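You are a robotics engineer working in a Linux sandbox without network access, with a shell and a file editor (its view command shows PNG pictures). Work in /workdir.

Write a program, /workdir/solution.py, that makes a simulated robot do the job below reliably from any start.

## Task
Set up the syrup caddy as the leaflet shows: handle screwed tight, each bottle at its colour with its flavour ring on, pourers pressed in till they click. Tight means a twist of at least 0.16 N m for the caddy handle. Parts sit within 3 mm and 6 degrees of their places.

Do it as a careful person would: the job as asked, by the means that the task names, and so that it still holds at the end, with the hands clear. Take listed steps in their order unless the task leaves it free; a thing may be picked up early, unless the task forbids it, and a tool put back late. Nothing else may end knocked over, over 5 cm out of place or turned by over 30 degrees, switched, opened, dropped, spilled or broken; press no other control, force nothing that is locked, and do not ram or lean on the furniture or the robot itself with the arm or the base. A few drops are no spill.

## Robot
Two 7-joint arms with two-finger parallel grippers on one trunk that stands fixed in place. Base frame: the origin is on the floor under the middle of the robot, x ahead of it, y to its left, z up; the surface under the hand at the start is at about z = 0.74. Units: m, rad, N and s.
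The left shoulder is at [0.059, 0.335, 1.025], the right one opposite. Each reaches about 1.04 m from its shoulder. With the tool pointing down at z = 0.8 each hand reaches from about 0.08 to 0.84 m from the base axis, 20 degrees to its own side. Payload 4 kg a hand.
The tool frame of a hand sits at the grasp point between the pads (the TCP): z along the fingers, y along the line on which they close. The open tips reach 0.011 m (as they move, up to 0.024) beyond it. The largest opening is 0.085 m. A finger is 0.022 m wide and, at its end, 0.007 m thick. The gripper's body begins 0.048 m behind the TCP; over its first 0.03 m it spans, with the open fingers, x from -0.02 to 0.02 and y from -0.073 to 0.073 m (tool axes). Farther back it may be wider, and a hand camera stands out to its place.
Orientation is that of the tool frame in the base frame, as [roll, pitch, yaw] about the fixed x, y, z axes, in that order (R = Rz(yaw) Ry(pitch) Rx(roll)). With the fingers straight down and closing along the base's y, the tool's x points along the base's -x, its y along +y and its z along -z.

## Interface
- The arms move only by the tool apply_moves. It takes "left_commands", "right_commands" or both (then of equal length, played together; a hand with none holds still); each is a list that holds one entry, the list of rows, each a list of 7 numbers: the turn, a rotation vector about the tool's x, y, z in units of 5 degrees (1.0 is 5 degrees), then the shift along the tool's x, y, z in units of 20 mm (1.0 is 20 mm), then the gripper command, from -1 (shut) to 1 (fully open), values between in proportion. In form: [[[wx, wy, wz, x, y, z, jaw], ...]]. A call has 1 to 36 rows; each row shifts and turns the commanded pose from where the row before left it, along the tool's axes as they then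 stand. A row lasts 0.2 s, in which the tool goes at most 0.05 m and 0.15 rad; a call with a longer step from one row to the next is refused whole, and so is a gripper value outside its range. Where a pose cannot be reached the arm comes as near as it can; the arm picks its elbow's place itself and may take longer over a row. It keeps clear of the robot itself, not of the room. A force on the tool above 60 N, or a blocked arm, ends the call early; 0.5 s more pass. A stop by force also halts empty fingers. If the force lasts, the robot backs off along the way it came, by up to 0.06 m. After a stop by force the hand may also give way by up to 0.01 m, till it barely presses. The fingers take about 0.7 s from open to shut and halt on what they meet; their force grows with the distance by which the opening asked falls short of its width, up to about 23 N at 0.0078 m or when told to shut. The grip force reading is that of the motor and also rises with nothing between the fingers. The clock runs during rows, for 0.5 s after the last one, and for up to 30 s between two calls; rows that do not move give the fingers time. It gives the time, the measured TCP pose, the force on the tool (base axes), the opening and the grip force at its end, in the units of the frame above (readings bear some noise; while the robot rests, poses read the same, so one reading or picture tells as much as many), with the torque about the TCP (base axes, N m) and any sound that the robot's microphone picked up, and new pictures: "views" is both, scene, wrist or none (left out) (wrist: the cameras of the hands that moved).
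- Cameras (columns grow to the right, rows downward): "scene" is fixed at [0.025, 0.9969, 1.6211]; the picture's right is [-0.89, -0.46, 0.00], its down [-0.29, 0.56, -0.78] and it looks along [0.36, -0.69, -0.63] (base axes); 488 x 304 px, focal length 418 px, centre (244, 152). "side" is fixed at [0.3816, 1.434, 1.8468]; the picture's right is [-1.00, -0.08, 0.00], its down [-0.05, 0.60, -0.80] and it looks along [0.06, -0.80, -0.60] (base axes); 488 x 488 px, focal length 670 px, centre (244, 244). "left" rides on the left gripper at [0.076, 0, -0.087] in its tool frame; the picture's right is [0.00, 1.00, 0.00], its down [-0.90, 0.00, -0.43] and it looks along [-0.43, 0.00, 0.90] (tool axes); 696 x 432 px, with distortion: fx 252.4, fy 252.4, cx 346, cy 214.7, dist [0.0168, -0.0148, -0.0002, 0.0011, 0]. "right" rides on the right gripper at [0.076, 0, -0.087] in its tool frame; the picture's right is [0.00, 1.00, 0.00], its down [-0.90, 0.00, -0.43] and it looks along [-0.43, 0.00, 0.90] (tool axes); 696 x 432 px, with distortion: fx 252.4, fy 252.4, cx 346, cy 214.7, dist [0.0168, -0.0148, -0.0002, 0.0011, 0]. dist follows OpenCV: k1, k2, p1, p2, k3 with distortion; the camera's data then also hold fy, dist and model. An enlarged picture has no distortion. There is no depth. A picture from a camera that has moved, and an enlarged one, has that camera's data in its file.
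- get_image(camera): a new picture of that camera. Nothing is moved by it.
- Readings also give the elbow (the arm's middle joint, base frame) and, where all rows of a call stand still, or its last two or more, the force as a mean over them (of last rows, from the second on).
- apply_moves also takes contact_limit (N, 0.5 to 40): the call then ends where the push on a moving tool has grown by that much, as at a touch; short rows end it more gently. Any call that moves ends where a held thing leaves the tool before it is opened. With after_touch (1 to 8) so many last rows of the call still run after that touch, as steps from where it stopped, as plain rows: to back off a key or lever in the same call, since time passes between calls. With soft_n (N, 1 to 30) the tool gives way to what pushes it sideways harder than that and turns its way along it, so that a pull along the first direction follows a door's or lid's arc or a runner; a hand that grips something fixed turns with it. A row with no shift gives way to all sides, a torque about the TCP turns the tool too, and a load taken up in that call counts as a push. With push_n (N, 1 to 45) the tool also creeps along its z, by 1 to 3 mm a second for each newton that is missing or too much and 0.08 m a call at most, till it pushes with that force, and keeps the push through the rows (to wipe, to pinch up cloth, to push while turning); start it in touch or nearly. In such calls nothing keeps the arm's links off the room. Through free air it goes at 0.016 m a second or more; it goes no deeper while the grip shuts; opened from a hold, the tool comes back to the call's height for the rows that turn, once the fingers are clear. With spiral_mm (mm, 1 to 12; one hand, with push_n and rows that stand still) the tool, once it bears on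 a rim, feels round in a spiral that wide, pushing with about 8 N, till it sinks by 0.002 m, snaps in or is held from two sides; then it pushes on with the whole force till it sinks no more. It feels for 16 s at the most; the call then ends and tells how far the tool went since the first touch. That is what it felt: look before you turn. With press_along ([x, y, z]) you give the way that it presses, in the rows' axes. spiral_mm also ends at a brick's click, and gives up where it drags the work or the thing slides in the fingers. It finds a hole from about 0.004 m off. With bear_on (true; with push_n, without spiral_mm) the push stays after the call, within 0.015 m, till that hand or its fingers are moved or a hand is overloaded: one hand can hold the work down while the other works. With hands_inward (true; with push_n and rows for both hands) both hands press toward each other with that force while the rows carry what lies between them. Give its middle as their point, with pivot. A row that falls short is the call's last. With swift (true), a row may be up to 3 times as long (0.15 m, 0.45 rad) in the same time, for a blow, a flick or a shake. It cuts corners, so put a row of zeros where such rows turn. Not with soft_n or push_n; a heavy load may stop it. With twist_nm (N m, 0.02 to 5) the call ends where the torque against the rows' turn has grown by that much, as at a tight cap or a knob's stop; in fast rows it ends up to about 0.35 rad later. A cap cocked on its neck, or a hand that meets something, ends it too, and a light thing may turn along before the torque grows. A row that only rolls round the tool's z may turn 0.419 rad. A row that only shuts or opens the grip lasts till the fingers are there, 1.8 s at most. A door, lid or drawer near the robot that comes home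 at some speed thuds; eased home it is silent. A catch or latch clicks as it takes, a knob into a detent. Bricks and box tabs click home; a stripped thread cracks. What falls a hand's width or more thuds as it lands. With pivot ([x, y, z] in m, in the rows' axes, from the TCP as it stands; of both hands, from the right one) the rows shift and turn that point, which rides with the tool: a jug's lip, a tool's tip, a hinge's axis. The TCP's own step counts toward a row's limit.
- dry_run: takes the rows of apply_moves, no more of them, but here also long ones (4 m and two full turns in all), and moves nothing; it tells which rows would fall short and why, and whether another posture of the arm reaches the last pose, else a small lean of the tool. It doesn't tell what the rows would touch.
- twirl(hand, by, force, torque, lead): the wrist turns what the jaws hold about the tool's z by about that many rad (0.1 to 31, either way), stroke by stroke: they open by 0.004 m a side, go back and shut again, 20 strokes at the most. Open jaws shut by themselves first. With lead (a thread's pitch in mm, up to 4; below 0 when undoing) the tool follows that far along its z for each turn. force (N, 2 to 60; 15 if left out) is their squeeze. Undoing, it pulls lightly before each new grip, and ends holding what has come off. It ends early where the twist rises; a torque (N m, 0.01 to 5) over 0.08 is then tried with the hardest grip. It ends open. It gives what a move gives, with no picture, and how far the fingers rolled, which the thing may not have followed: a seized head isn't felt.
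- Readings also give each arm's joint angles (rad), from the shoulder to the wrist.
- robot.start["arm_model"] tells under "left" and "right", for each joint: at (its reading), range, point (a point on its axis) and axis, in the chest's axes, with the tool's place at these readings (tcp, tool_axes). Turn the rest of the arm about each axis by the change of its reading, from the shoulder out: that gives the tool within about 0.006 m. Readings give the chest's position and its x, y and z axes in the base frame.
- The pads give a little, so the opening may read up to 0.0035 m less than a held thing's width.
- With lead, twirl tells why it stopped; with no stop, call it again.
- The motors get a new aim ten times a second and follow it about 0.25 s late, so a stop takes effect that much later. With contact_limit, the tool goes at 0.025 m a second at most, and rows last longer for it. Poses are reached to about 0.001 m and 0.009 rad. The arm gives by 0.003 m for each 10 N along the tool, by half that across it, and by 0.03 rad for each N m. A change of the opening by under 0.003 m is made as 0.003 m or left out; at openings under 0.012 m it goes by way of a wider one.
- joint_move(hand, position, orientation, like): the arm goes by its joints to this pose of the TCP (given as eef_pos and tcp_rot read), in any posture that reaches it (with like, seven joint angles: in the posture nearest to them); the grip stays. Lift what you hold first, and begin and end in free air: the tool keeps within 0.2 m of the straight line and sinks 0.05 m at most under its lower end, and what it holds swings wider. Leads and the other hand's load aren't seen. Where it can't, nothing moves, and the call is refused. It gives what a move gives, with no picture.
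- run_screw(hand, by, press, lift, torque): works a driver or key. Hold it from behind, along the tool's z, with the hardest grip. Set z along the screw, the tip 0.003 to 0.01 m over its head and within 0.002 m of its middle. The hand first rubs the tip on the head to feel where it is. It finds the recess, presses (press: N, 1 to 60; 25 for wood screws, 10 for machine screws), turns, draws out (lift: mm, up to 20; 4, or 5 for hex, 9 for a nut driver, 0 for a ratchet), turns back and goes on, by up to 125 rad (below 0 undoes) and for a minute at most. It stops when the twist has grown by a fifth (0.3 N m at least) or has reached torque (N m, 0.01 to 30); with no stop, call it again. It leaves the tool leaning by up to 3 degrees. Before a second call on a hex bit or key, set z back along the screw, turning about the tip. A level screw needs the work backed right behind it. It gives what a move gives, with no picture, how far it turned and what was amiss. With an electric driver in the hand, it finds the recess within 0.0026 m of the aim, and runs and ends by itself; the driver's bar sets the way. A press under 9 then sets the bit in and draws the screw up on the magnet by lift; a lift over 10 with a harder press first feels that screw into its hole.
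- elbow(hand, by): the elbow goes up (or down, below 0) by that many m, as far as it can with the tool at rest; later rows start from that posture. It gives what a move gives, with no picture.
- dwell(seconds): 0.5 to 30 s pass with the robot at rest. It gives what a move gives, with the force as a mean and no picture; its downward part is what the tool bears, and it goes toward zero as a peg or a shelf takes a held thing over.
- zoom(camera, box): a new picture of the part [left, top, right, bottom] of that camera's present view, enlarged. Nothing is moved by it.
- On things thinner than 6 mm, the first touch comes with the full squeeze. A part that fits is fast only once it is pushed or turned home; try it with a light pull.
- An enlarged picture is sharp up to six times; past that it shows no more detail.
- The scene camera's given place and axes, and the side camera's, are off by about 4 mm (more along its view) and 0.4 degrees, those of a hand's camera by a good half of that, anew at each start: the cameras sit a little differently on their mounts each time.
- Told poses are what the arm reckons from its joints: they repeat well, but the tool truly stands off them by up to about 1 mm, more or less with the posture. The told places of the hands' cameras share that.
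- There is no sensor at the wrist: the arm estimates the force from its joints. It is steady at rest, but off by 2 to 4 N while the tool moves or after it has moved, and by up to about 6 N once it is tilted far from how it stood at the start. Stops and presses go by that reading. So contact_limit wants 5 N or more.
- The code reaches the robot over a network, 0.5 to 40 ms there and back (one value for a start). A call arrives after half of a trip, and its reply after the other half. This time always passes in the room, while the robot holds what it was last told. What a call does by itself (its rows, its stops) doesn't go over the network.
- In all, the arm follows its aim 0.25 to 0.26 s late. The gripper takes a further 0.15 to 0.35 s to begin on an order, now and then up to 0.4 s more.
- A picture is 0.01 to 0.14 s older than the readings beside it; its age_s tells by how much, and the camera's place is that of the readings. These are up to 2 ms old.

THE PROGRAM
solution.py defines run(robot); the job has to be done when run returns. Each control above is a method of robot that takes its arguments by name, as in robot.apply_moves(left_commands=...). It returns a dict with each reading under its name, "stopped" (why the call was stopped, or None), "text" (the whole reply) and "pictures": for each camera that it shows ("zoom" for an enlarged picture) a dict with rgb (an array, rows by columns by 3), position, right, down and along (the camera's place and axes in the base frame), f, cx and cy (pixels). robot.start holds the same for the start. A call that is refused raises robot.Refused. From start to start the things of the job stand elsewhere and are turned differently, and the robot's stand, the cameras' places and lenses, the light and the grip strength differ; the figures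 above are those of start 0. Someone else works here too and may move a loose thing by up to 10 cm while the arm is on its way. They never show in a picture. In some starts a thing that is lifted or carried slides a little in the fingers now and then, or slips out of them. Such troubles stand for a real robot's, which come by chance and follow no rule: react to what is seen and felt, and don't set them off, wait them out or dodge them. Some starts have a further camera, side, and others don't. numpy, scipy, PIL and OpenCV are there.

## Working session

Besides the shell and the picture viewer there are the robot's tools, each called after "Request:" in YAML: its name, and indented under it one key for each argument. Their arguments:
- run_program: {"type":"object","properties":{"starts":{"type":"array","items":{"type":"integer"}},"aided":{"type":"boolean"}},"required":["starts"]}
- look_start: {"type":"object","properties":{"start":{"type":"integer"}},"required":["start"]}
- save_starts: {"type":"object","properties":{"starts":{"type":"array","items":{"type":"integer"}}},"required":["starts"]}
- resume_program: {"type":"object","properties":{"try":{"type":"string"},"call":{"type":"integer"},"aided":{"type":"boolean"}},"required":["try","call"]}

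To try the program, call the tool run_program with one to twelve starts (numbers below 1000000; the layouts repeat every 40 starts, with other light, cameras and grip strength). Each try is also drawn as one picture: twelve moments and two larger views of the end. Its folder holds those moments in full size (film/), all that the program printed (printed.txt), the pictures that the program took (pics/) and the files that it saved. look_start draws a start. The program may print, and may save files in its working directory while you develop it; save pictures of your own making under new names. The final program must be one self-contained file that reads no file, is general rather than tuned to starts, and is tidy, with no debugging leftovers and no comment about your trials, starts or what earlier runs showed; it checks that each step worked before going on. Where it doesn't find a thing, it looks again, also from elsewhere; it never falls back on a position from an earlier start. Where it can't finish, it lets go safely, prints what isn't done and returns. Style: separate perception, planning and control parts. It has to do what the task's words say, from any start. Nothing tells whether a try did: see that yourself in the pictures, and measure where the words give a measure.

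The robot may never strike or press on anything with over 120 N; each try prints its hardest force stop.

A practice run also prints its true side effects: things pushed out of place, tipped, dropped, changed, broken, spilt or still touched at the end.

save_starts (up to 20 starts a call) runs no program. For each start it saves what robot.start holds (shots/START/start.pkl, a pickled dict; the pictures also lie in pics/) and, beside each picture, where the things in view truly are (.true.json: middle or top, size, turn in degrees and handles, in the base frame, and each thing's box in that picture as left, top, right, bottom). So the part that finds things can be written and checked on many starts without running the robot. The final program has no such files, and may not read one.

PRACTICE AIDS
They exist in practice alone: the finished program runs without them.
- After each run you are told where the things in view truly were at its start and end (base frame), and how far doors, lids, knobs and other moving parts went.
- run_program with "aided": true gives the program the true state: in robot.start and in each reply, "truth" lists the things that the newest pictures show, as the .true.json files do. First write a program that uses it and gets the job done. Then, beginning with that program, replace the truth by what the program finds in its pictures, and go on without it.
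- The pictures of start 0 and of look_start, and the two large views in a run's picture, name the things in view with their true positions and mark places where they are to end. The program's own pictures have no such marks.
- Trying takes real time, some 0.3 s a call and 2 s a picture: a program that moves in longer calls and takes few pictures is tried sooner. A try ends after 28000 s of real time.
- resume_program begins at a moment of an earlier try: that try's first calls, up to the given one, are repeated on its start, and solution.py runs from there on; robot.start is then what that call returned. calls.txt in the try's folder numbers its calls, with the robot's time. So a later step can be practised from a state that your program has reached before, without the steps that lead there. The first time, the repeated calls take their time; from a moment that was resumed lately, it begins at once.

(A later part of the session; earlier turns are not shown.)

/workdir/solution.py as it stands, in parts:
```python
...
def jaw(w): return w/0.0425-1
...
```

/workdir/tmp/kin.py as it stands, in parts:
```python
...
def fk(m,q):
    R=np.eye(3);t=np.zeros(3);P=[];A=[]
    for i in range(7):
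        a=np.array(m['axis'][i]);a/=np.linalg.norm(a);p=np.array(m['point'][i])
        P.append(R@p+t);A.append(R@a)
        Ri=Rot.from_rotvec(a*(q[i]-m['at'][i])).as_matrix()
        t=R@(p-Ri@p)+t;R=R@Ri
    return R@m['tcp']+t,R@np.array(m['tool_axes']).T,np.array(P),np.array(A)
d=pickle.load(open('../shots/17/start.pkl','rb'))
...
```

View /workdir/tmp/a.png

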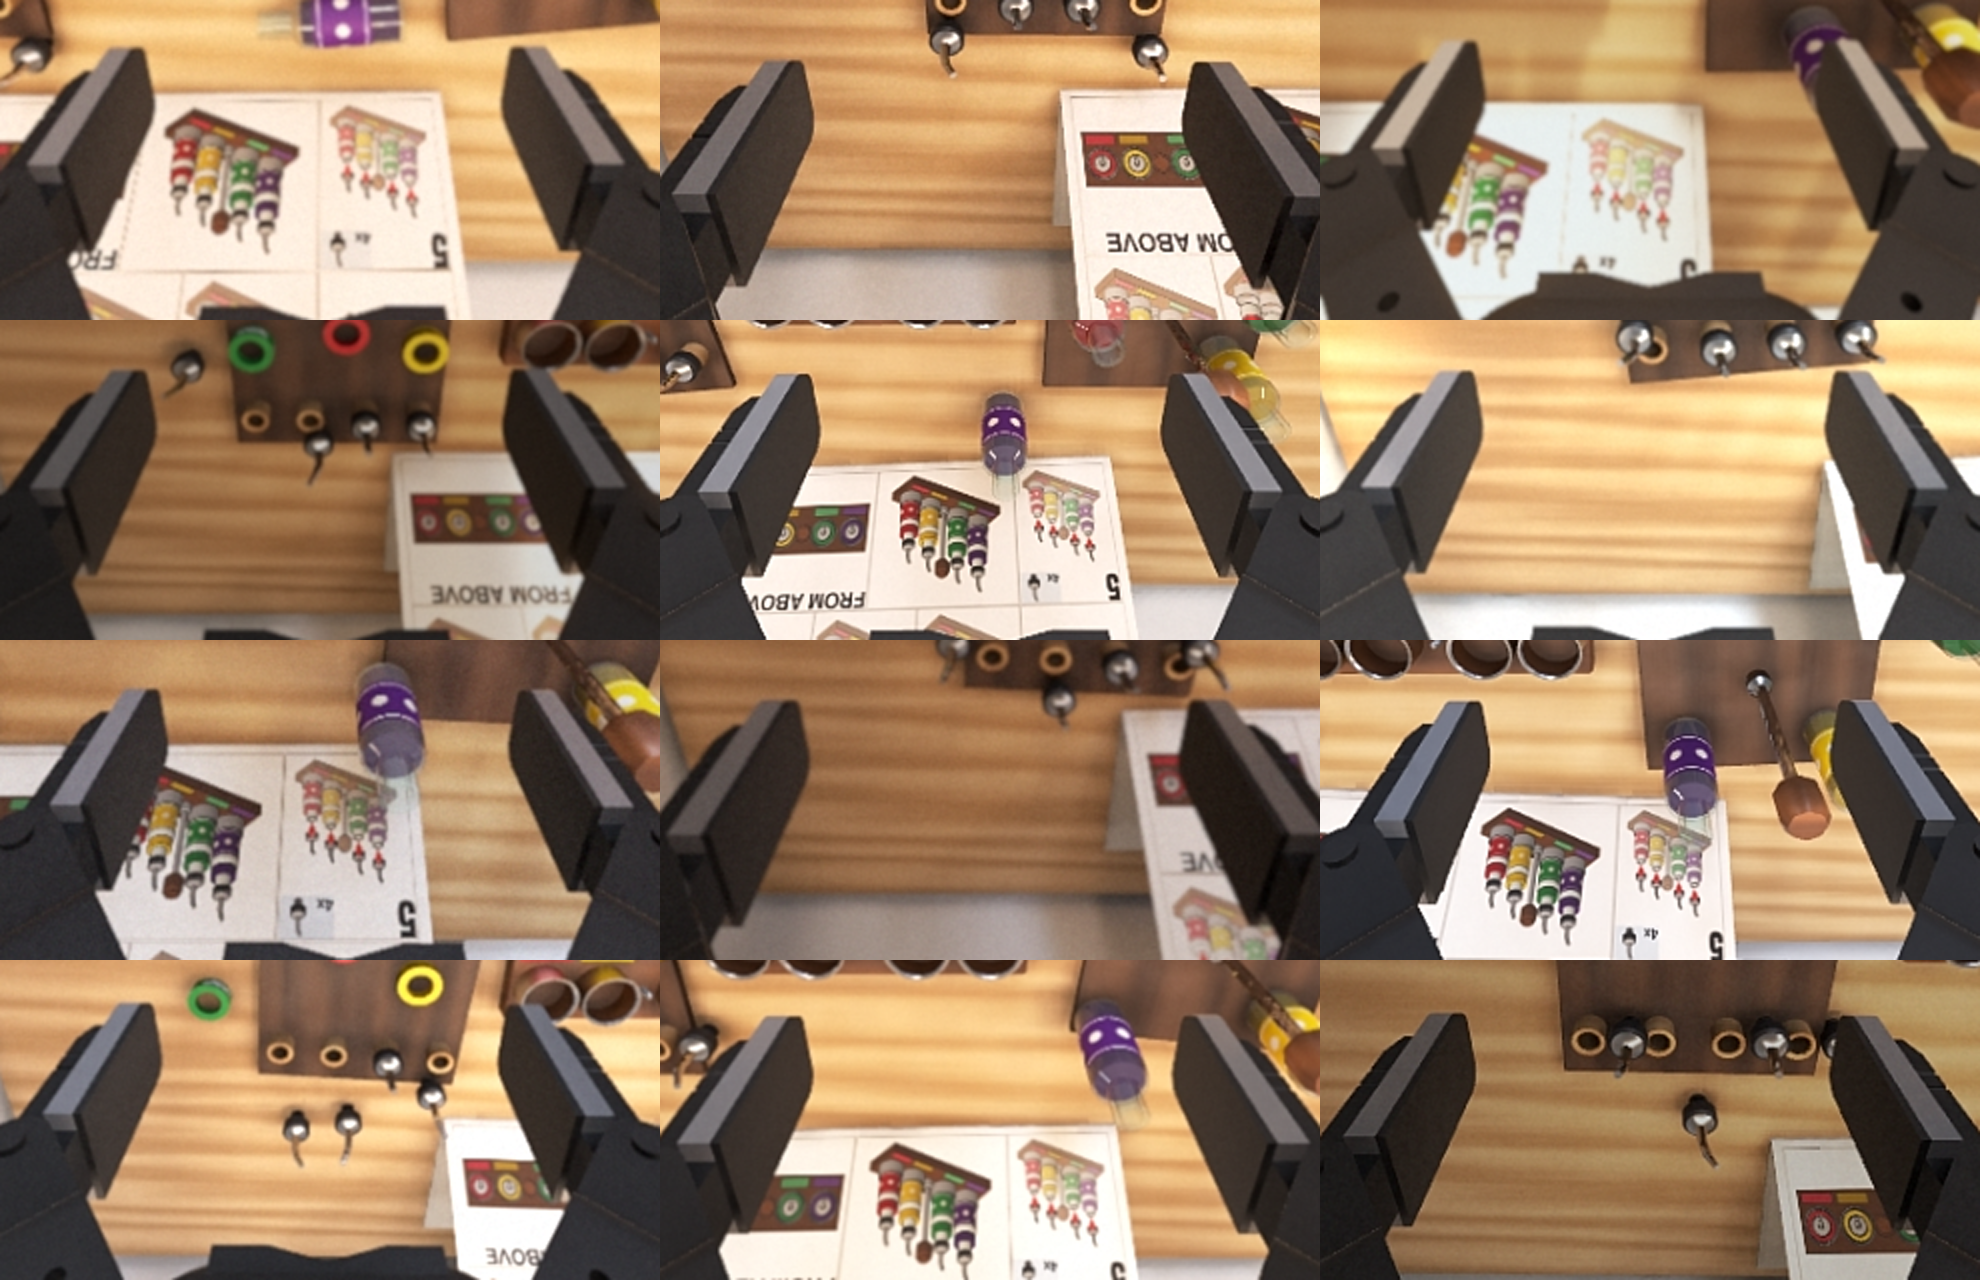

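```bash
mkdir -p /workdir/src; cd /workdir/src; cat > 00_head.py <<'E'
"""Set up the syrup caddy: handle, bottles, flavour rings, pourers."""
import itertools
from dataclasses import dataclass, field

import cv2
import numpy as np
from scipy.spatial.transform import Rotation


# ======================================================================================
# Geometry
# ======================================================================================

X, Y, Z = np.eye(3)
DOWN = np.diag([-1.0, 1.0, -1.0])
TABLE_Z = 0.74
rad = np.radians


def unit(v):
    v = np.asarray(v, float)
    return v / np.maximum(np.linalg.norm(v, axis=-1, keepdims=True), 1e-12)


def turn(vector):
    """Rotation matrices for rotation vectors of any leading shape."""
    vector = np.asarray(vector, float)
    return Rotation.from_rotvec(vector.reshape(-1, 3)).as_matrix().reshape(vector.shape + (3,))


def turn_vector(matrix):
    return Rotation.from_matrix(matrix.reshape(-1, 3, 3)).as_rotvec().reshape(matrix.shape[:-1])


def about(axis, angle):
    return turn(np.asarray(angle, float)[..., None] * axis)


def frame(position=(0.0, 0.0, 0.0), axes=np.eye(3)):
    """Homogeneous transforms from positions and rotation matrices."""
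    position = np.asarray(position, float)
    out = np.zeros(np.broadcast_shapes(position.shape[:-1], axes.shape[:-2]) + (4, 4))
    out[..., :3, :3], out[..., :3, 3], out[..., 3, 3] = axes, position, 1.0
    return out


def inverse(pose):
    axes = np.swapaxes(pose[..., :3, :3], -1, -2)
    return frame(-(axes @ pose[..., :3, 3:])[..., 0], axes)


def place(pose, points):
    """Points given in a frame, in that frame's parent."""
    points = np.asarray(points, float)
    if points.ndim == 1:
        return pose[..., :3, :3] @ points + pose[..., :3, 3]
    return points @ np.swapaxes(pose[..., :3, :3], -1, -2) + pose[..., None, :3, 3]


def shifted(pose, offset):
    return frame(pose[..., :3, 3] + offset, pose[..., :3, :3])


def swing_to(start, end):
    """The shortest rotation that takes one direction to another."""
    axis = np.cross(start, end)
    return turn(unit(axis) * np.arctan2(np.linalg.norm(axis), np.dot(start, end)))


def wrapped(angle):
    return (angle + np.pi) % (2 * np.pi) - np.pi


def tilt_of(pose):
    return np.arccos(np.clip(pose[..., 2, 2], -1.0, 1.0))


def heading_of(vector):
    return np.arctan2(vector[..., 1], vector[..., 0])


def gap(a, b):
    """Distance and angle between two poses."""
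    angle = np.linalg.norm(turn_vector(a[:3, :3].T @ b[:3, :3]))
    return np.linalg.norm(a[:3, 3] - b[:3, 3]), angle

E
cat > 30_arm.py <<'E'

class Arm:
    """Kinematics of one arm, built from the robot's own description of it."""

    def __init__(self, model, chest):
        self.limits = np.array(model["range"])
        self.at = np.array(model["at"])
        self.points = place(chest, np.array(model["point"]))
        self.axes = unit(np.array(model["axis"])) @ chest[:3, :3].T
        self.tool = chest @ frame(model["tcp"], np.array(model["tool_axes"]).T)
        tool, points, axes = (part[0] for part in self.forward(np.zeros((1, 7))))
        self.signs = np.sign(axes[:, 1] + axes[:, 2])
        self.shoulder = np.r_[points[0, :2], points[1, 2]]
        self.lengths = np.diff([points[1, 2], points[3, 2], points[5, 2], tool[2, 3]])
        self.stretched_axes = tool[:3, :3]

    def forward(self, joints):
        """Tool poses, joint points and joint axes for a batch of postures."""
        moved = np.broadcast_to(np.eye(4), (len(joints), 4, 4))
        points, axes = [], []
        for point, axis, angle in zip(self.points, self.axes, (joints - self.at).T):
            points.append(place(moved, point))
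            axes.append(moved[:, :3, :3] @ axis)
            spin = about(axis, angle)
            moved = moved @ frame(point - spin @ point, spin)
        return moved @ self.tool, np.stack(points, 1), np.stack(axes, 1)

    def follow(self, joints, poses, steps=3):
        """The postures nearest to the given ones that reach the poses, and the miss in m."""
        for _ in range(steps):
            tool, points, axes = self.forward(joints)
            twist = turn_vector(poses[:, :3, :3] @ np.swapaxes(tool[:, :3, :3], 1, 2))
            error = np.c_[poses[:, :3, 3] - tool[:, :3, 3], twist]
            jacobian = np.concatenate([np.cross(axes, tool[:, None, :3, 3] - points), axes], 2)
            normal = np.swapaxes(jacobian, 1, 2) @ jacobian + 1e-4 * np.eye(6)
            joints = joints + np.clip(jacobian @ np.linalg.solve(normal, error[..., None]), -0.4, 0.4)[..., 0]
        return joints, np.linalg.norm(poses[:, :3, 3] - self.forward(joints)[0][:, :3, 3], axis=1)

    def solve(self, poses, swivel, flipped):
        """Postures with the elbow swung out of its highest place and the wrist either way."""
        upper, lower, hand = self.lengths
        line = poses[:, :3, 3] - hand * poses[:, :3, 2] - self.shoulder
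        span = np.clip(np.linalg.norm(line, axis=1, keepdims=True), 0.2, upper + lower - 1e-3)
        line = unit(line)
        up = unit(Z - line * line[:, 2:])
        along = (upper**2 - lower**2 + span**2) / (2 * span)
        out = np.cos(swivel)[:, None] * up + np.sin(swivel)[:, None] * np.cross(line, up)
        elbow = along * line + np.sqrt(upper**2 - along**2) * out
        angles, axes = [], np.eye(3)
        for link in (unit(elbow), unit(span * line - elbow), poses[:, :3, 2]):
            local = (link[:, None] @ axes)[:, 0]
            angles += [heading_of(local), np.arccos(np.clip(local[:, 2], -1, 1))]
            axes = axes @ about(Z, angles[-2]) @ about(Y, angles[-1])
        rest = np.swapaxes(axes, 1, 2) @ poses[:, :3, :3] @ self.stretched_axes.T
        joints = np.stack(angles + [heading_of(rest[:, :, 0])], 1)
        joints[flipped] = joints[flipped] * [1, 1, 1, 1, 1, -1, 1] + [0, 0, 0, 0, np.pi, 0, np.pi]
        return self.follow(wrapped(joints * self.signs), poses)

    def room(self, joints):
        """How far the postures stay from the nearest joint limit."""
        return np.minimum(joints - self.limits[:, 0], self.limits[:, 1] - joints).min(-1)

E
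cat > ../dev/lib1.py <<'E'
import pickle, time
LOG=open('log.txt','w')
def log(*a): print(*a,file=LOG,flush=True)
np.set_printoptions(precision=4,suppress=True,linewidth=200)
CAMP=np.array([0.076,0,-0.087]); CAMZ=np.array([-.4289,0,.9033])
class Bot:
    def __init__(s,robot):
        s.r=robot; s.last=robot.start; s.jaw={'left':1.,'right':1.}; s.recs=[]
        st=robot.start; ch=frame(st['chest position'],np.array(st['chest axes']).T)
        s.arm={h:Arm(st['arm_model'][h],ch) for h in('left','right')}
    def pose(s,h): return frame(s.last[h+'_eef_pos'],Rotation.from_euler('xyz',s.last[h+'_tcp_rot']).as_matrix())
    def q(s,h): return np.array(s.last[h+'_joint angles'])
    def show(s,h,tag=''):
        L=s.last
        extra=[l for l in L['text'].split('\n') if not l.startswith(('left_','right_','time:','chest','left joints','right joints'))]
        log(tag,'t=%.1f'%L['time'],L[h+'_eef_pos'],L[h+'_tcp_rot'],'F',L[h+'_contact_force'],'T',L[h+'_torque'],'w',L[h+'_grip_width'],L[h+'_grip_force'],extra)
    def ik(s,h,T,sw=0):
        q,e=s.arm[h].solve(np.array([T,T]),np.array([sw,sw]),np.array([False,True]))
        c=np.abs(q-s.q(h)).sum(1)+100*(s.arm[h].room(q)<0.05)+100*(e>1e-3)
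        return q[c.argmin()] if c.min()<100 else None
    def go(s,h,T,sw=0,quiet=False):
        q=s.ik(h,T,sw)
        if q is None: log('noik',h,T[:3,3]); return False
        t=s.last['time']; q0=s.q(h)
        try: s.last=s.r.joint_move(hand=h,position=[float(v) for v in T[:3,3]],orientation=[float(v) for v in Rotation.from_matrix(T[:3,:3]).as_euler('xyz')],like=[float(v) for v in q])
        except s.r.Refused as e: log('refused',h,T[:3,3],e); return False
        if not quiet: log('go',h,'dt %.1f'%(s.last['time']-t),'dq %.2f'%np.abs(q-q0).max(),'qerr',s.q(h)-q,'err %.4f %.4f'%gap(s.pose(h),T),s.last['stopped'])
        return True
    def rows(s,h,T,step=0.04,trn=0.12):
        A=s.pose(h); w=turn_vector(A[:3,:3].T@T[:3,:3]); d=T[:3,3]-A[:3,3]
        n=max(1,int(np.ceil(max(np.linalg.norm(d)/step,np.linalg.norm(w)/trn))))
        return [[float(v) for v in list(w/n/rad(5))+list((A[:3,:3]@turn(w*i/n)).T@d/n/0.02)+[s.jaw[h]]] for i in range(n)]
    def play(s,h,rows,**kw):
        for i in range(0,len(rows),36):
            s.last=s.r.apply_moves(**{h+'_commands':[rows[i:i+36]]},**kw)
            if s.last['stopped']: break
        return s.last
    def move(s,h,T,step=0.04,trn=0.12,**kw): return s.play(h,s.rows(h,T,step,trn),**kw)
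    def fine(s,h,T,**kw):
        s.move(h,T,**kw)
        for i in range(2):
            if gap(s.pose(h),T)[0]>0.0004: s.move(h,T)
    def rel(s,h,d,**kw): return s.move(h,shifted(s.pose(h),np.array(d)),**kw)
    def grip(s,h,w):
        s.jaw[h]=max(-1,min(1,w/0.0425-1)); return s.play(h,[[0,0,0,0,0,0,s.jaw[h]]])
    def pic(s,cam,name,box=None):
        r=s.r.get_image(camera=cam) if box is None else s.r.zoom(camera=cam,box=box)
        p=dict(r['pictures'][cam if box is None else 'zoom']); p.update(name=name,hand=cam,truth=r.get('truth'),state={k:v for k,v in s.last.items() if k not in('pictures','truth','text','arm_model')})
        s.recs.append(p); return p
    def zoomat(s,cam,P,half,name):
        T=s.pose(cam)@frame(CAMP,np.array([[0,1,0],[-.9033,0,-.4289],[-.4289,0,.9033]]).T)
        v=place(inverse(T),np.array(P)); u=346+252.4*v[0]/v[2]; w=214.7+252.4*v[1]/v[2]; hp=max(36,half*252.4/v[2])
        return s.pic(cam,name,[int(u-hp*1.61),int(w-hp),int(u+hp*1.61),int(w+hp)])
    def save(s): pickle.dump(s.recs,open('recs.pkl','wb'))
def tool(p,lean=0,az=0,roll=0):
    return frame(p,about(Z,rad(az))@about(Y,-rad(lean))@DOWN@about(Z,rad(roll)))
def lookpose(P,dist,tilt,az):
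    T=tool([0,0,0],tilt-25.4,az); return shifted(T,np.array(P)-T[:3,:3]@(CAMZ*dist+CAMP))
E
cd ..; cat src/00_head.py src/30_arm.py dev/lib1.py > solution.py; cat >> solution.py <<'E'
def run(robot):
    b=Bot(robot); T=robot.start['truth']
    C=np.array([t for t in T if t['name']=='syrup caddy'][0]['centre']); cx,cy=C[:2]
    for h in('left','right'):
        p=dict(robot.start['pictures'][h]); p.update(name='start',hand=h,truth=T,state={k:v for k,v in b.last.items() if k not in('pictures','truth','text')}); b.recs.append(p)
    b.go('left',tool([0.42,0.30,1.05],5)); b.pic('left','survey'); b.pic('left','fingers',[190,230,510,428])
    b.go('right',tool([0.42,-0.16,1.05],5)); b.pic('right','survey'); b.pic('right','fingers',[190,230,510,428])
    b.go('right',tool([cx+0.02,cy-0.42,1.0],8)); b.pic('right','survey')
    b.go('left',tool([cx-0.02,cy+0.14,1.02],5)); b.pic('left','survey')
    b.go('left',tool([cx-0.04,cy+0.44,1.02],5)); b.pic('left','survey')
    b.go('right',tool([cx+0.03,cy-0.16,1.0],10)); b.pic('right','survey')
    for t in T:
        n=t['name']; P=np.array(t['centre'])
        if n=='pourer' or ('ring' in n and (t['tilt']>5 or 'lemon' in n)):
            az=np.degrees(heading_of(P-[0.06,-0.33,0]))
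            if b.go('right',lookpose(P,0.26,40,az),quiet=True): b.zoomat('right',P,0.06,n)
    b.go('right',tool([0.40,-0.25,1.05]))
    for t in T:
        n=t['name']; P=np.array(t['centre'])
        if 'handle' in n or ('syrup bottle' in n and (t['tilt']>5 or 'lemon' in n)):
            az=np.degrees(heading_of(P-[0.06,0.33,0]))
            if b.go('left',lookpose(P,0.34,32,az),quiet=True): b.zoomat('left',P,0.09,n)
    b.save()
E
```

```text
(no output)
```

Request:
run_program:
  starts: [2,8,9,11,19,23]
  aided: true

```text
start 2: the program ran to its end; ended at 26 s after 13 calls; force stops 0; side effects: none; picture: runs/008_start2/film.png
truly, at the start (base frame, m): grape syrup bottle middle [0.632, 0.206, 0.762], turned 4.0 degrees; grape flavour ring middle [0.505, -0.141, 0.758], turned -88.0 degrees; mint syrup bottle middle [0.377, 0.518, 0.762], turned 52.0 degrees; mint flavour ring middle [0.533, -0.292, 0.753], turned -127.0 degrees; lemon syrup bottle middle [0.602, 0.446, 0.809], turned -84.0 degrees; lemon flavour ring middle [0.553, -0.085, 0.758], turned -88.0 degrees; cherry syrup bottle middle [0.385, 0.277, 0.762], turned 94.0 degrees; cherry flavour ring middle [0.507, -0.195, 0.758], turned -88.0 degrees; caddy handle middle [0.552, 0.374, 0.831], turned -84.0 degrees; pourer middle [0.63, -0.083, 0.788], turned -88.0 degrees; pourer middle [0.756, -0.198, 0.755], turned 106.0 degrees; pourer middle [0.718, -0.229, 0.776], turned 144.0 degrees; pourer middle [0.684, -0.323, 0.776], turned 29.0 degrees; syrup caddy middle [0.53, 0.1, 0.762], turned -90.0 degrees; bottle board middle [0.552, 0.374, 0.752], turned -84.0 degrees; pourer board middle [0.578, -0.166, 0.754], turned -88.0 degrees
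truly, at the end (base frame, m): grape syrup bottle middle [0.632, 0.206, 0.762], turned 4.0 degrees; grape flavour ring middle [0.505, -0.141, 0.758], turned -88.0 degrees; mint syrup bottle middle [0.377, 0.518, 0.762], turned 52.0 degrees; mint flavour ring middle [0.533, -0.292, 0.753], turned -127.0 degrees; lemon syrup bottle middle [0.602, 0.446, 0.809], turned -84.0 degrees; lemon flavour ring middle [0.553, -0.085, 0.758], turned -88.0 degrees; cherry syrup bottle middle [0.385, 0.277, 0.762], turned 94.0 degrees; cherry flavour ring middle [0.507, -0.195, 0.758], turned -88.0 degrees; caddy handle middle [0.552, 0.374, 0.831], turned -84.0 degrees; pourer middle [0.63, -0.083, 0.788], turned -88.0 degrees; pourer middle [0.756, -0.197, 0.755], turned 106.0 degrees; pourer middle [0.718, -0.229, 0.776], turned 144.0 degrees; pourer middle [0.684, -0.323, 0.776], turned 29.0 degrees; bottle board middle [0.552, 0.374, 0.752], turned -84.0 degrees; checked tea towel middle [0.517, 0.75, 0.759], its own corners [[0.604, 0.716, 0.75], [0.53, 0.791, 0.741], [0.424, 0.832, 0.741], [0.534, 0.684, 0.782]], 20% lying open; pourer board middle [0.578, -0.166, 0.754], turned -88.0 degrees

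start 8: the program ran to its end; ended at 28 s after 13 calls; force stops 0; side effects: none; picture: runs/008_start8/film.png
truly, at the start (base frame, m): grape syrup bottle middle [0.732, 0.216, 0.798], turned 36.0 degrees; grape flavour ring middle [0.576, -0.206, 0.755], turned -94.0 degrees; mint syrup bottle middle [0.581, 0.365, 0.809], turned -19.0 degrees; mint flavour ring middle [0.692, -0.29, 0.758], turned -172.0 degrees; lemon syrup bottle middle [0.705, 0.411, 0.809], turned -89.0 degrees; lemon flavour ring middle [0.682, -0.166, 0.758], turned 92.0 degrees; cherry syrup bottle middle [0.524, 0.195, 0.798], turned -14.0 degrees; cherry flavour ring middle [0.585, -0.275, 0.756], turned 110.0 degrees; caddy handle middle [0.648, 0.345, 0.831], turned -89.0 degrees; pourer middle [0.817, -0.13, 0.761], turned -143.0 degrees; pourer middle [0.738, -0.193, 0.788], turned -84.0 degrees; pourer middle [0.812, -0.239, 0.776], turned -37.0 degrees; pourer middle [0.787, -0.33, 0.776], turned -149.0 degrees; pourer board middle [0.686, -0.226, 0.754], turned -84.0 degrees; syrup caddy middle [0.63, 0.05, 0.762], turned -90.0 degrees; bottle board middle [0.648, 0.345, 0.752], turned -89.0 degrees
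truly, at the end (base frame, m): grape syrup bottle middle [0.732, 0.216, 0.798], turned 36.0 degrees; grape flavour ring middle [0.576, -0.206, 0.755], turned -94.0 degrees; mint syrup bottle middle [0.581, 0.365, 0.809], turned -19.0 degrees; mint flavour ring middle [0.692, -0.29, 0.758], turned -172.0 degrees; lemon syrup bottle middle [0.705, 0.411, 0.809], turned -89.0 degrees; lemon flavour ring middle [0.682, -0.166, 0.758], turned 92.0 degrees; cherry syrup bottle middle [0.524, 0.195, 0.798], turned -14.0 degrees; cherry flavour ring middle [0.585, -0.275, 0.756], turned 110.0 degrees; caddy handle middle [0.648, 0.345, 0.831], turned -89.0 degrees; pourer middle [0.817, -0.13, 0.761], turned -143.0 degrees; pourer middle [0.738, -0.193, 0.788], turned -84.0 degrees; pourer middle [0.812, -0.239, 0.776], turned -37.0 degrees; pourer middle [0.787, -0.33, 0.776], turned -149.0 degrees; bottle board middle [0.648, 0.345, 0.752], turned -89.0 degrees; checked tea towel middle [0.617, 0.699, 0.759], its own corners [[0.704, 0.665, 0.75], [0.63, 0.741, 0.741], [0.524, 0.782, 0.741], [0.634, 0.634, 0.782]], 20% lying open; cocktail napkin middle [0.455, 0.698, 0.755], its own corners [[0.432, 0.72, 0.744], [0.421, 0.82, 0.741], [0.444, 0.636, 0.773], [0.537, 0.652, 0.74]], 32% lying open

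start 9: the program ran to its end; ended at 26 s after 13 calls; force stops 0; side effects: none; picture: runs/008_start9/film.png
truly, at the start (base frame, m): grape syrup bottle middle [0.725, 0.246, 0.775], turned 54.0 degrees; grape flavour ring middle [0.532, -0.196, 0.758], turned -89.0 degrees; mint syrup bottle middle [0.574, 0.5, 0.762], turned -11.0 degrees; mint flavour ring middle [0.598, -0.383, 0.747], turned 1.0 degrees; lemon syrup bottle middle [0.629, 0.372, 0.809], turned -101.0 degrees; lemon flavour ring middle [0.58, -0.141, 0.758], turned -89.0 degrees; cherry syrup bottle middle [0.468, 0.245, 0.809], turned 130.0 degrees; cherry flavour ring middle [0.533, -0.25, 0.758], turned -89.0 degrees; caddy handle middle [0.56, 0.318, 0.831], turned -101.0 degrees; pourer middle [0.672, -0.097, 0.776], turned 171.0 degrees; pourer middle [0.659, -0.194, 0.788], turned -89.0 degrees; pourer middle [0.662, -0.272, 0.787], turned -142.0 degrees; pourer middle [0.717, -0.311, 0.776], turned 170.0 degrees; syrup caddy middle [0.53, 0.05, 0.762], turned -90.0 degrees; pourer board middle [0.604, -0.222, 0.754], turned -89.0 degrees; bottle board middle [0.56, 0.318, 0.752], turned -101.0 degrees
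truly, at the end (base frame, m): grape syrup bottle middle [0.725, 0.246, 0.775], turned 54.0 degrees; grape flavour ring middle [0.532, -0.196, 0.758], turned -89.0 degrees; mint syrup bottle middle [0.574, 0.5, 0.762], turned -11.0 degrees; mint flavour ring middle [0.598, -0.383, 0.747], turned 1.0 degrees; lemon syrup bottle middle [0.629, 0.372, 0.809], turned -101.0 degrees; lemon flavour ring middle [0.58, -0.141, 0.758], turned -89.0 degrees; cherry syrup bottle middle [0.468, 0.245, 0.809], turned 130.0 degrees; cherry flavour ring middle [0.533, -0.25, 0.758], turned -89.0 degrees; caddy handle middle [0.56, 0.318, 0.831], turned -101.0 degrees; pourer middle [0.672, -0.097, 0.776], turned 171.0 degrees; pourer middle [0.659, -0.194, 0.788], turned -89.0 degrees; pourer middle [0.662, -0.272, 0.787], turned -142.0 degrees; pourer middle [0.717, -0.311, 0.776], turned 170.0 degrees; bottle board middle [0.56, 0.318, 0.752], turned -101.0 degrees; checked tea towel middle [0.517, 0.7, 0.759], its own corners [[0.604, 0.666, 0.75], [0.53, 0.741, 0.741], [0.424, 0.782, 0.741], [0.534, 0.634, 0.782]], 20% lying open; cocktail napkin middle [0.355, 0.698, 0.755], its own corners [[0.332, 0.72, 0.744], [0.321, 0.82, 0.741], [0.344, 0.636, 0.773], [0.437, 0.652, 0.74]], 32% lying open

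start 11: the program ran to its end; ended at 71 s after 14 calls; force stops 0; side effects: none; picture: runs/008_start11/film.png
truly, at the start (base frame, m): grape syrup bottle middle [0.691, 0.033, 0.762], turned -175.0 degrees; grape flavour ring middle [0.553, -0.291, 0.758], turned -90.0 degrees; mint syrup bottle middle [0.607, 0.387, 0.762], turned 180.0 degrees; mint flavour ring middle [0.598, -0.462, 0.747], turned -147.0 degrees; lemon syrup bottle middle [0.685, 0.274, 0.809], turned -89.0 degrees; lemon flavour ring middle [0.573, -0.227, 0.758], turned -30.0 degrees; cherry syrup bottle middle [0.453, 0.153, 0.798], turned -46.0 degrees; cherry flavour ring middle [0.532, -0.382, 0.758], turned 121.0 degrees; caddy handle middle [0.628, 0.207, 0.831], turned -89.0 degrees; pourer middle [0.723, -0.232, 0.787], turned 79.0 degrees; pourer middle [0.788, -0.252, 0.754], turned -59.0 degrees; pourer middle [0.751, -0.31, 0.75], turned -100.0 degrees; pourer middle [0.739, -0.403, 0.776], turned 78.0 degrees; bottle board middle [0.628, 0.207, 0.752], turned -89.0 degrees; syrup caddy middle [0.58, -0.05, 0.762], turned -90.0 degrees; pourer board middle [0.625, -0.318, 0.754], turned -90.0 degrees
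truly, at the end (base frame, m): grape syrup bottle middle [0.691, 0.033, 0.762], turned -175.0 degrees; grape flavour ring middle [0.553, -0.291, 0.758], turned -90.0 degrees; mint syrup bottle middle [0.607, 0.387, 0.762], turned 180.0 degrees; mint flavour ring middle [0.598, -0.462, 0.747], turned -147.0 degrees; lemon syrup bottle middle [0.685, 0.274, 0.809], turned -89.0 degrees; lemon flavour ring middle [0.573, -0.227, 0.758], turned -30.0 degrees; cherry syrup bottle middle [0.453, 0.153, 0.798], turned -46.0 degrees; cherry flavour ring middle [0.532, -0.382, 0.758], turned 121.0 degrees; caddy handle middle [0.628, 0.207, 0.831], turned -89.0 degrees; pourer middle [0.723, -0.232, 0.787], turned 79.0 degrees; pourer middle [0.788, -0.252, 0.754], turned -59.0 degrees; pourer middle [0.751, -0.31, 0.75], turned -100.0 degrees; pourer middle [0.739, -0.403, 0.776], turned 78.0 degrees; checked tea towel middle [0.567, 0.599, 0.759], its own corners [[0.654, 0.565, 0.75], [0.58, 0.641, 0.741], [0.474, 0.682, 0.741], [0.584, 0.534, 0.782]], 20% lying open; bottle board middle [0.628, 0.207, 0.752], turned -89.0 degrees; cocktail napkin middle [0.405, 0.598, 0.755], its own corners [[0.382, 0.62, 0.744], [0.371, 0.72, 0.741], [0.394, 0.536, 0.773], [0.487, 0.552, 0.74]], 32% lying open

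start 19: the program ran to its end; ended at 28 s after 13 calls; force stops 0; side effects: none; picture: runs/008_start19/film.png
truly, at the start (base frame, m): grape syrup bottle middle [0.684, 0.215, 0.798], turned -91.0 degrees; grape flavour ring middle [0.46, -0.131, 0.758], turned 155.0 degrees; mint syrup bottle middle [0.52, 0.422, 0.809], turned 164.0 degrees; mint flavour ring middle [0.55, -0.261, 0.758], turned -84.0 degrees; lemon syrup bottle middle [0.61, 0.427, 0.809], turned -90.0 degrees; lemon flavour ring middle [0.533, -0.1, 0.758], turned -84.0 degrees; cherry syrup bottle middle [0.535, 0.288, 0.809], turned -52.0 degrees; cherry flavour ring middle [0.44, -0.249, 0.747], turned -113.0 degrees; caddy handle middle [0.551, 0.361, 0.831], turned -90.0 degrees; pourer middle [0.61, -0.092, 0.788], turned -84.0 degrees; pourer middle [0.615, -0.145, 0.788], turned -84.0 degrees; pourer middle [0.621, -0.199, 0.788], turned -84.0 degrees; pourer middle [0.61, -0.266, 0.788], turned -34.0 degrees; pourer board middle [0.564, -0.178, 0.754], turned -84.0 degrees; syrup caddy middle [0.53, 0.1, 0.762], turned -90.0 degrees; bottle board middle [0.551, 0.361, 0.752], turned -90.0 degrees
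truly, at the end (base frame, m): grape syrup bottle middle [0.684, 0.215, 0.798], turned -91.0 degrees; grape flavour ring middle [0.46, -0.131, 0.758], turned 155.0 degrees; mint syrup bottle middle [0.52, 0.422, 0.809], turned 164.0 degrees; mint flavour ring middle [0.55, -0.261, 0.758], turned -84.0 degrees; lemon syrup bottle middle [0.61, 0.427, 0.809], turned -90.0 degrees; lemon flavour ring middle [0.533, -0.1, 0.758], turned -84.0 degrees; cherry syrup bottle middle [0.535, 0.288, 0.809], turned -52.0 degrees; cherry flavour ring middle [0.44, -0.249, 0.747], turned -113.0 degrees; caddy handle middle [0.551, 0.361, 0.831], turned -90.0 degrees; pourer middle [0.61, -0.092, 0.788], turned -84.0 degrees; pourer middle [0.615, -0.145, 0.788], turned -84.0 degrees; pourer middle [0.621, -0.199, 0.788], turned -84.0 degrees; pourer middle [0.61, -0.266, 0.788], turned -34.0 degrees; bottle board middle [0.551, 0.361, 0.752], turned -90.0 degrees; checked tea towel middle [0.517, 0.75, 0.759], its own corners [[0.604, 0.716, 0.75], [0.53, 0.791, 0.741], [0.424, 0.832, 0.741], [0.534, 0.684, 0.782]], 20% lying open; pourer board middle [0.564, -0.178, 0.754], turned -84.0 degrees

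start 23: the program ran to its end; ended at 28 s after 13 calls; force stops 0; side effects: none; picture: runs/008_start23/film.png
truly, at the start (base frame, m): grape syrup bottle middle [0.64, 0.269, 0.809], turned 19.0 degrees; grape flavour ring middle [0.426, -0.124, 0.747], turned 121.0 degrees; mint syrup bottle middle [0.524, 0.553, 0.762], turned -3.0 degrees; mint flavour ring middle [0.536, -0.327, 0.747], turned 115.0 degrees; lemon syrup bottle middle [0.639, 0.439, 0.809], turned -93.0 degrees; lemon flavour ring middle [0.566, -0.08, 0.758], turned -93.0 degrees; cherry syrup bottle middle [0.39, 0.31, 0.762], turned 86.0 degrees; cherry flavour ring middle [0.51, -0.185, 0.758], turned -93.0 degrees; caddy handle middle [0.578, 0.376, 0.831], turned -93.0 degrees; pourer middle [0.624, -0.073, 0.787], turned 111.0 degrees; pourer middle [0.64, -0.138, 0.788], turned -93.0 degrees; pourer middle [0.675, -0.188, 0.787], turned -87.0 degrees; pourer middle [0.623, -0.279, 0.776], turned 50.0 degrees; syrup caddy middle [0.53, 0.1, 0.762], turned -90.0 degrees; bottle board middle [0.578, 0.376, 0.752], turned -93.0 degrees; pourer board middle [0.583, -0.162, 0.754], turned -93.0 degrees
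truly, at the end (base frame, m): grape syrup bottle middle [0.64, 0.269, 0.809], turned 19.0 degrees; grape flavour ring middle [0.426, -0.124, 0.747], turned 121.0 degrees; mint syrup bottle middle [0.524, 0.553, 0.762], turned -3.0 degrees; mint flavour ring middle [0.536, -0.327, 0.747], turned 115.0 degrees; lemon syrup bottle middle [0.639, 0.439, 0.809], turned -93.0 degrees; lemon flavour ring middle [0.566, -0.08, 0.758], turned -93.0 degrees; cherry syrup bottle middle [0.39, 0.31, 0.762], turned 86.0 degrees; cherry flavour ring middle [0.51, -0.185, 0.758], turned -93.0 degrees; caddy handle middle [0.578, 0.376, 0.831], turned -93.0 degrees; pourer middle [0.624, -0.073, 0.787], turned 111.0 degrees; pourer middle [0.64, -0.138, 0.788], turned -93.0 degrees; pourer middle [0.675, -0.188, 0.787], turned -87.0 degrees; pourer middle [0.623, -0.279, 0.776], turned 50.0 degrees; bottle board middle [0.578, 0.376, 0.752], turned -93.0 degrees; checked tea towel middle [0.517, 0.75, 0.759], its own corners [[0.604, 0.716, 0.75], [0.53, 0.791, 0.741], [0.424, 0.832, 0.741], [0.534, 0.684, 0.782]], 20% lying open; cocktail napkin middle [0.355, 0.748, 0.755], its own corners [[0.332, 0.77, 0.744], [0.321, 0.87, 0.741], [0.344, 0.686, 0.773], [0.437, 0.702, 0.74]], 32% lying open
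```

```bash
cd /workdir; ls runs; cat $(ls -d runs/* | tail -2 | sed 's/$/\/log.txt/')
```

```text
003_start17
004_start17
005_start17
006_start17
007_start17
008_start11
008_start19
008_start2
008_start23
008_start8
008_start9
noik left [0.42 0.3  1.05]
go right dt 3.7 dq 1.15 qerr [-0.0366  0.0011 -0.0393 -0.001   0.0035 -0.     -0.001 ] err 0.0002 0.0027 None
noik right [ 0.65 -0.37  1.  ]
go left dt 2.4 dq 0.64 qerr [-0.0159  0.0023 -0.0281 -0.0009  0.0151  0.0002 -0.0105] err 0.0004 0.0018 None
go left dt 17.1 dq 5.69 qerr [ 0.0136 -0.0013  0.0228  0.0028 -0.0073 -0.0022  0.0077] err 0.0004 0.0064 None
go right dt 2.6 dq 0.69 qerr [-0.0176  0.005  -0.0379 -0.0067  0.0257  0.008  -0.0107] err 0.0005 0.0058 None
noik right [ 0.5063 -0.2227  0.8891]
noik right [ 0.6127 -0.1843  0.8921]
noik right [ 0.5138 -0.2825  0.8901]
noik right [ 0.7477 -0.1483  0.8951]
noik right [ 0.6678 -0.2072  0.9221]
noik right [ 0.7409 -0.2476  0.9101]
noik right [ 0.7154 -0.33    0.9101]
go right dt 2.7 dq 0.77 qerr [-0.0558 -0.0021 -0.0626  0.0021  0.0091 -0.0054 -0.0064] err 0.0005 0.0053 None
noik left [0.6111 0.3992 1.0196]
noik left [0.5534 0.3426 1.0416]
noik left [0.42 0.3  1.05]
go right dt 4.0 dq 1.27 qerr [-0.0311  0.0053 -0.0415 -0.0068  0.0106  0.0075 -0.0124] err 0.0006 0.0052 None
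noik right [ 0.55 -0.37  1.  ]
go left dt 2.2 dq 0.55 qerr [-0.019   0.0018 -0.0263 -0.0036  0.013   0.006  -0.0106] err 0.0006 0.0050 None
go left dt 16.7 dq 5.55 qerr [-0.0159  0.0001 -0.0214 -0.0007  0.0072 -0.0002 -0.0032] err 0.0003 0.0036 None
go right dt 1.6 dq 0.31 qerr [-0.001   0.0071 -0.0033 -0.0083  0.0022  0.0082 -0.0044] err 0.0010 0.0069 None
noik right [ 0.5127 -0.1655  0.8921]
noik right [ 0.6051 -0.1225  0.9101]
noik right [ 0.5891 -0.2099  0.9221]
noik right [ 0.5907 -0.2789  0.9211]
noik right [ 0.6454 -0.3131  0.9101]
go right dt 1.9 dq 0.38 qerr [-0.0193 -0.005  -0.0178  0.0053  0.0002 -0.005   0.0032] err 0.0008 0.0064 None
noik left [0.6311 0.2579 0.9856]
noik left [0.4841 0.4703 0.9726]
noik left [0.5346 0.365  1.0196]
noik left [0.4654 0.3203 1.0416]
```

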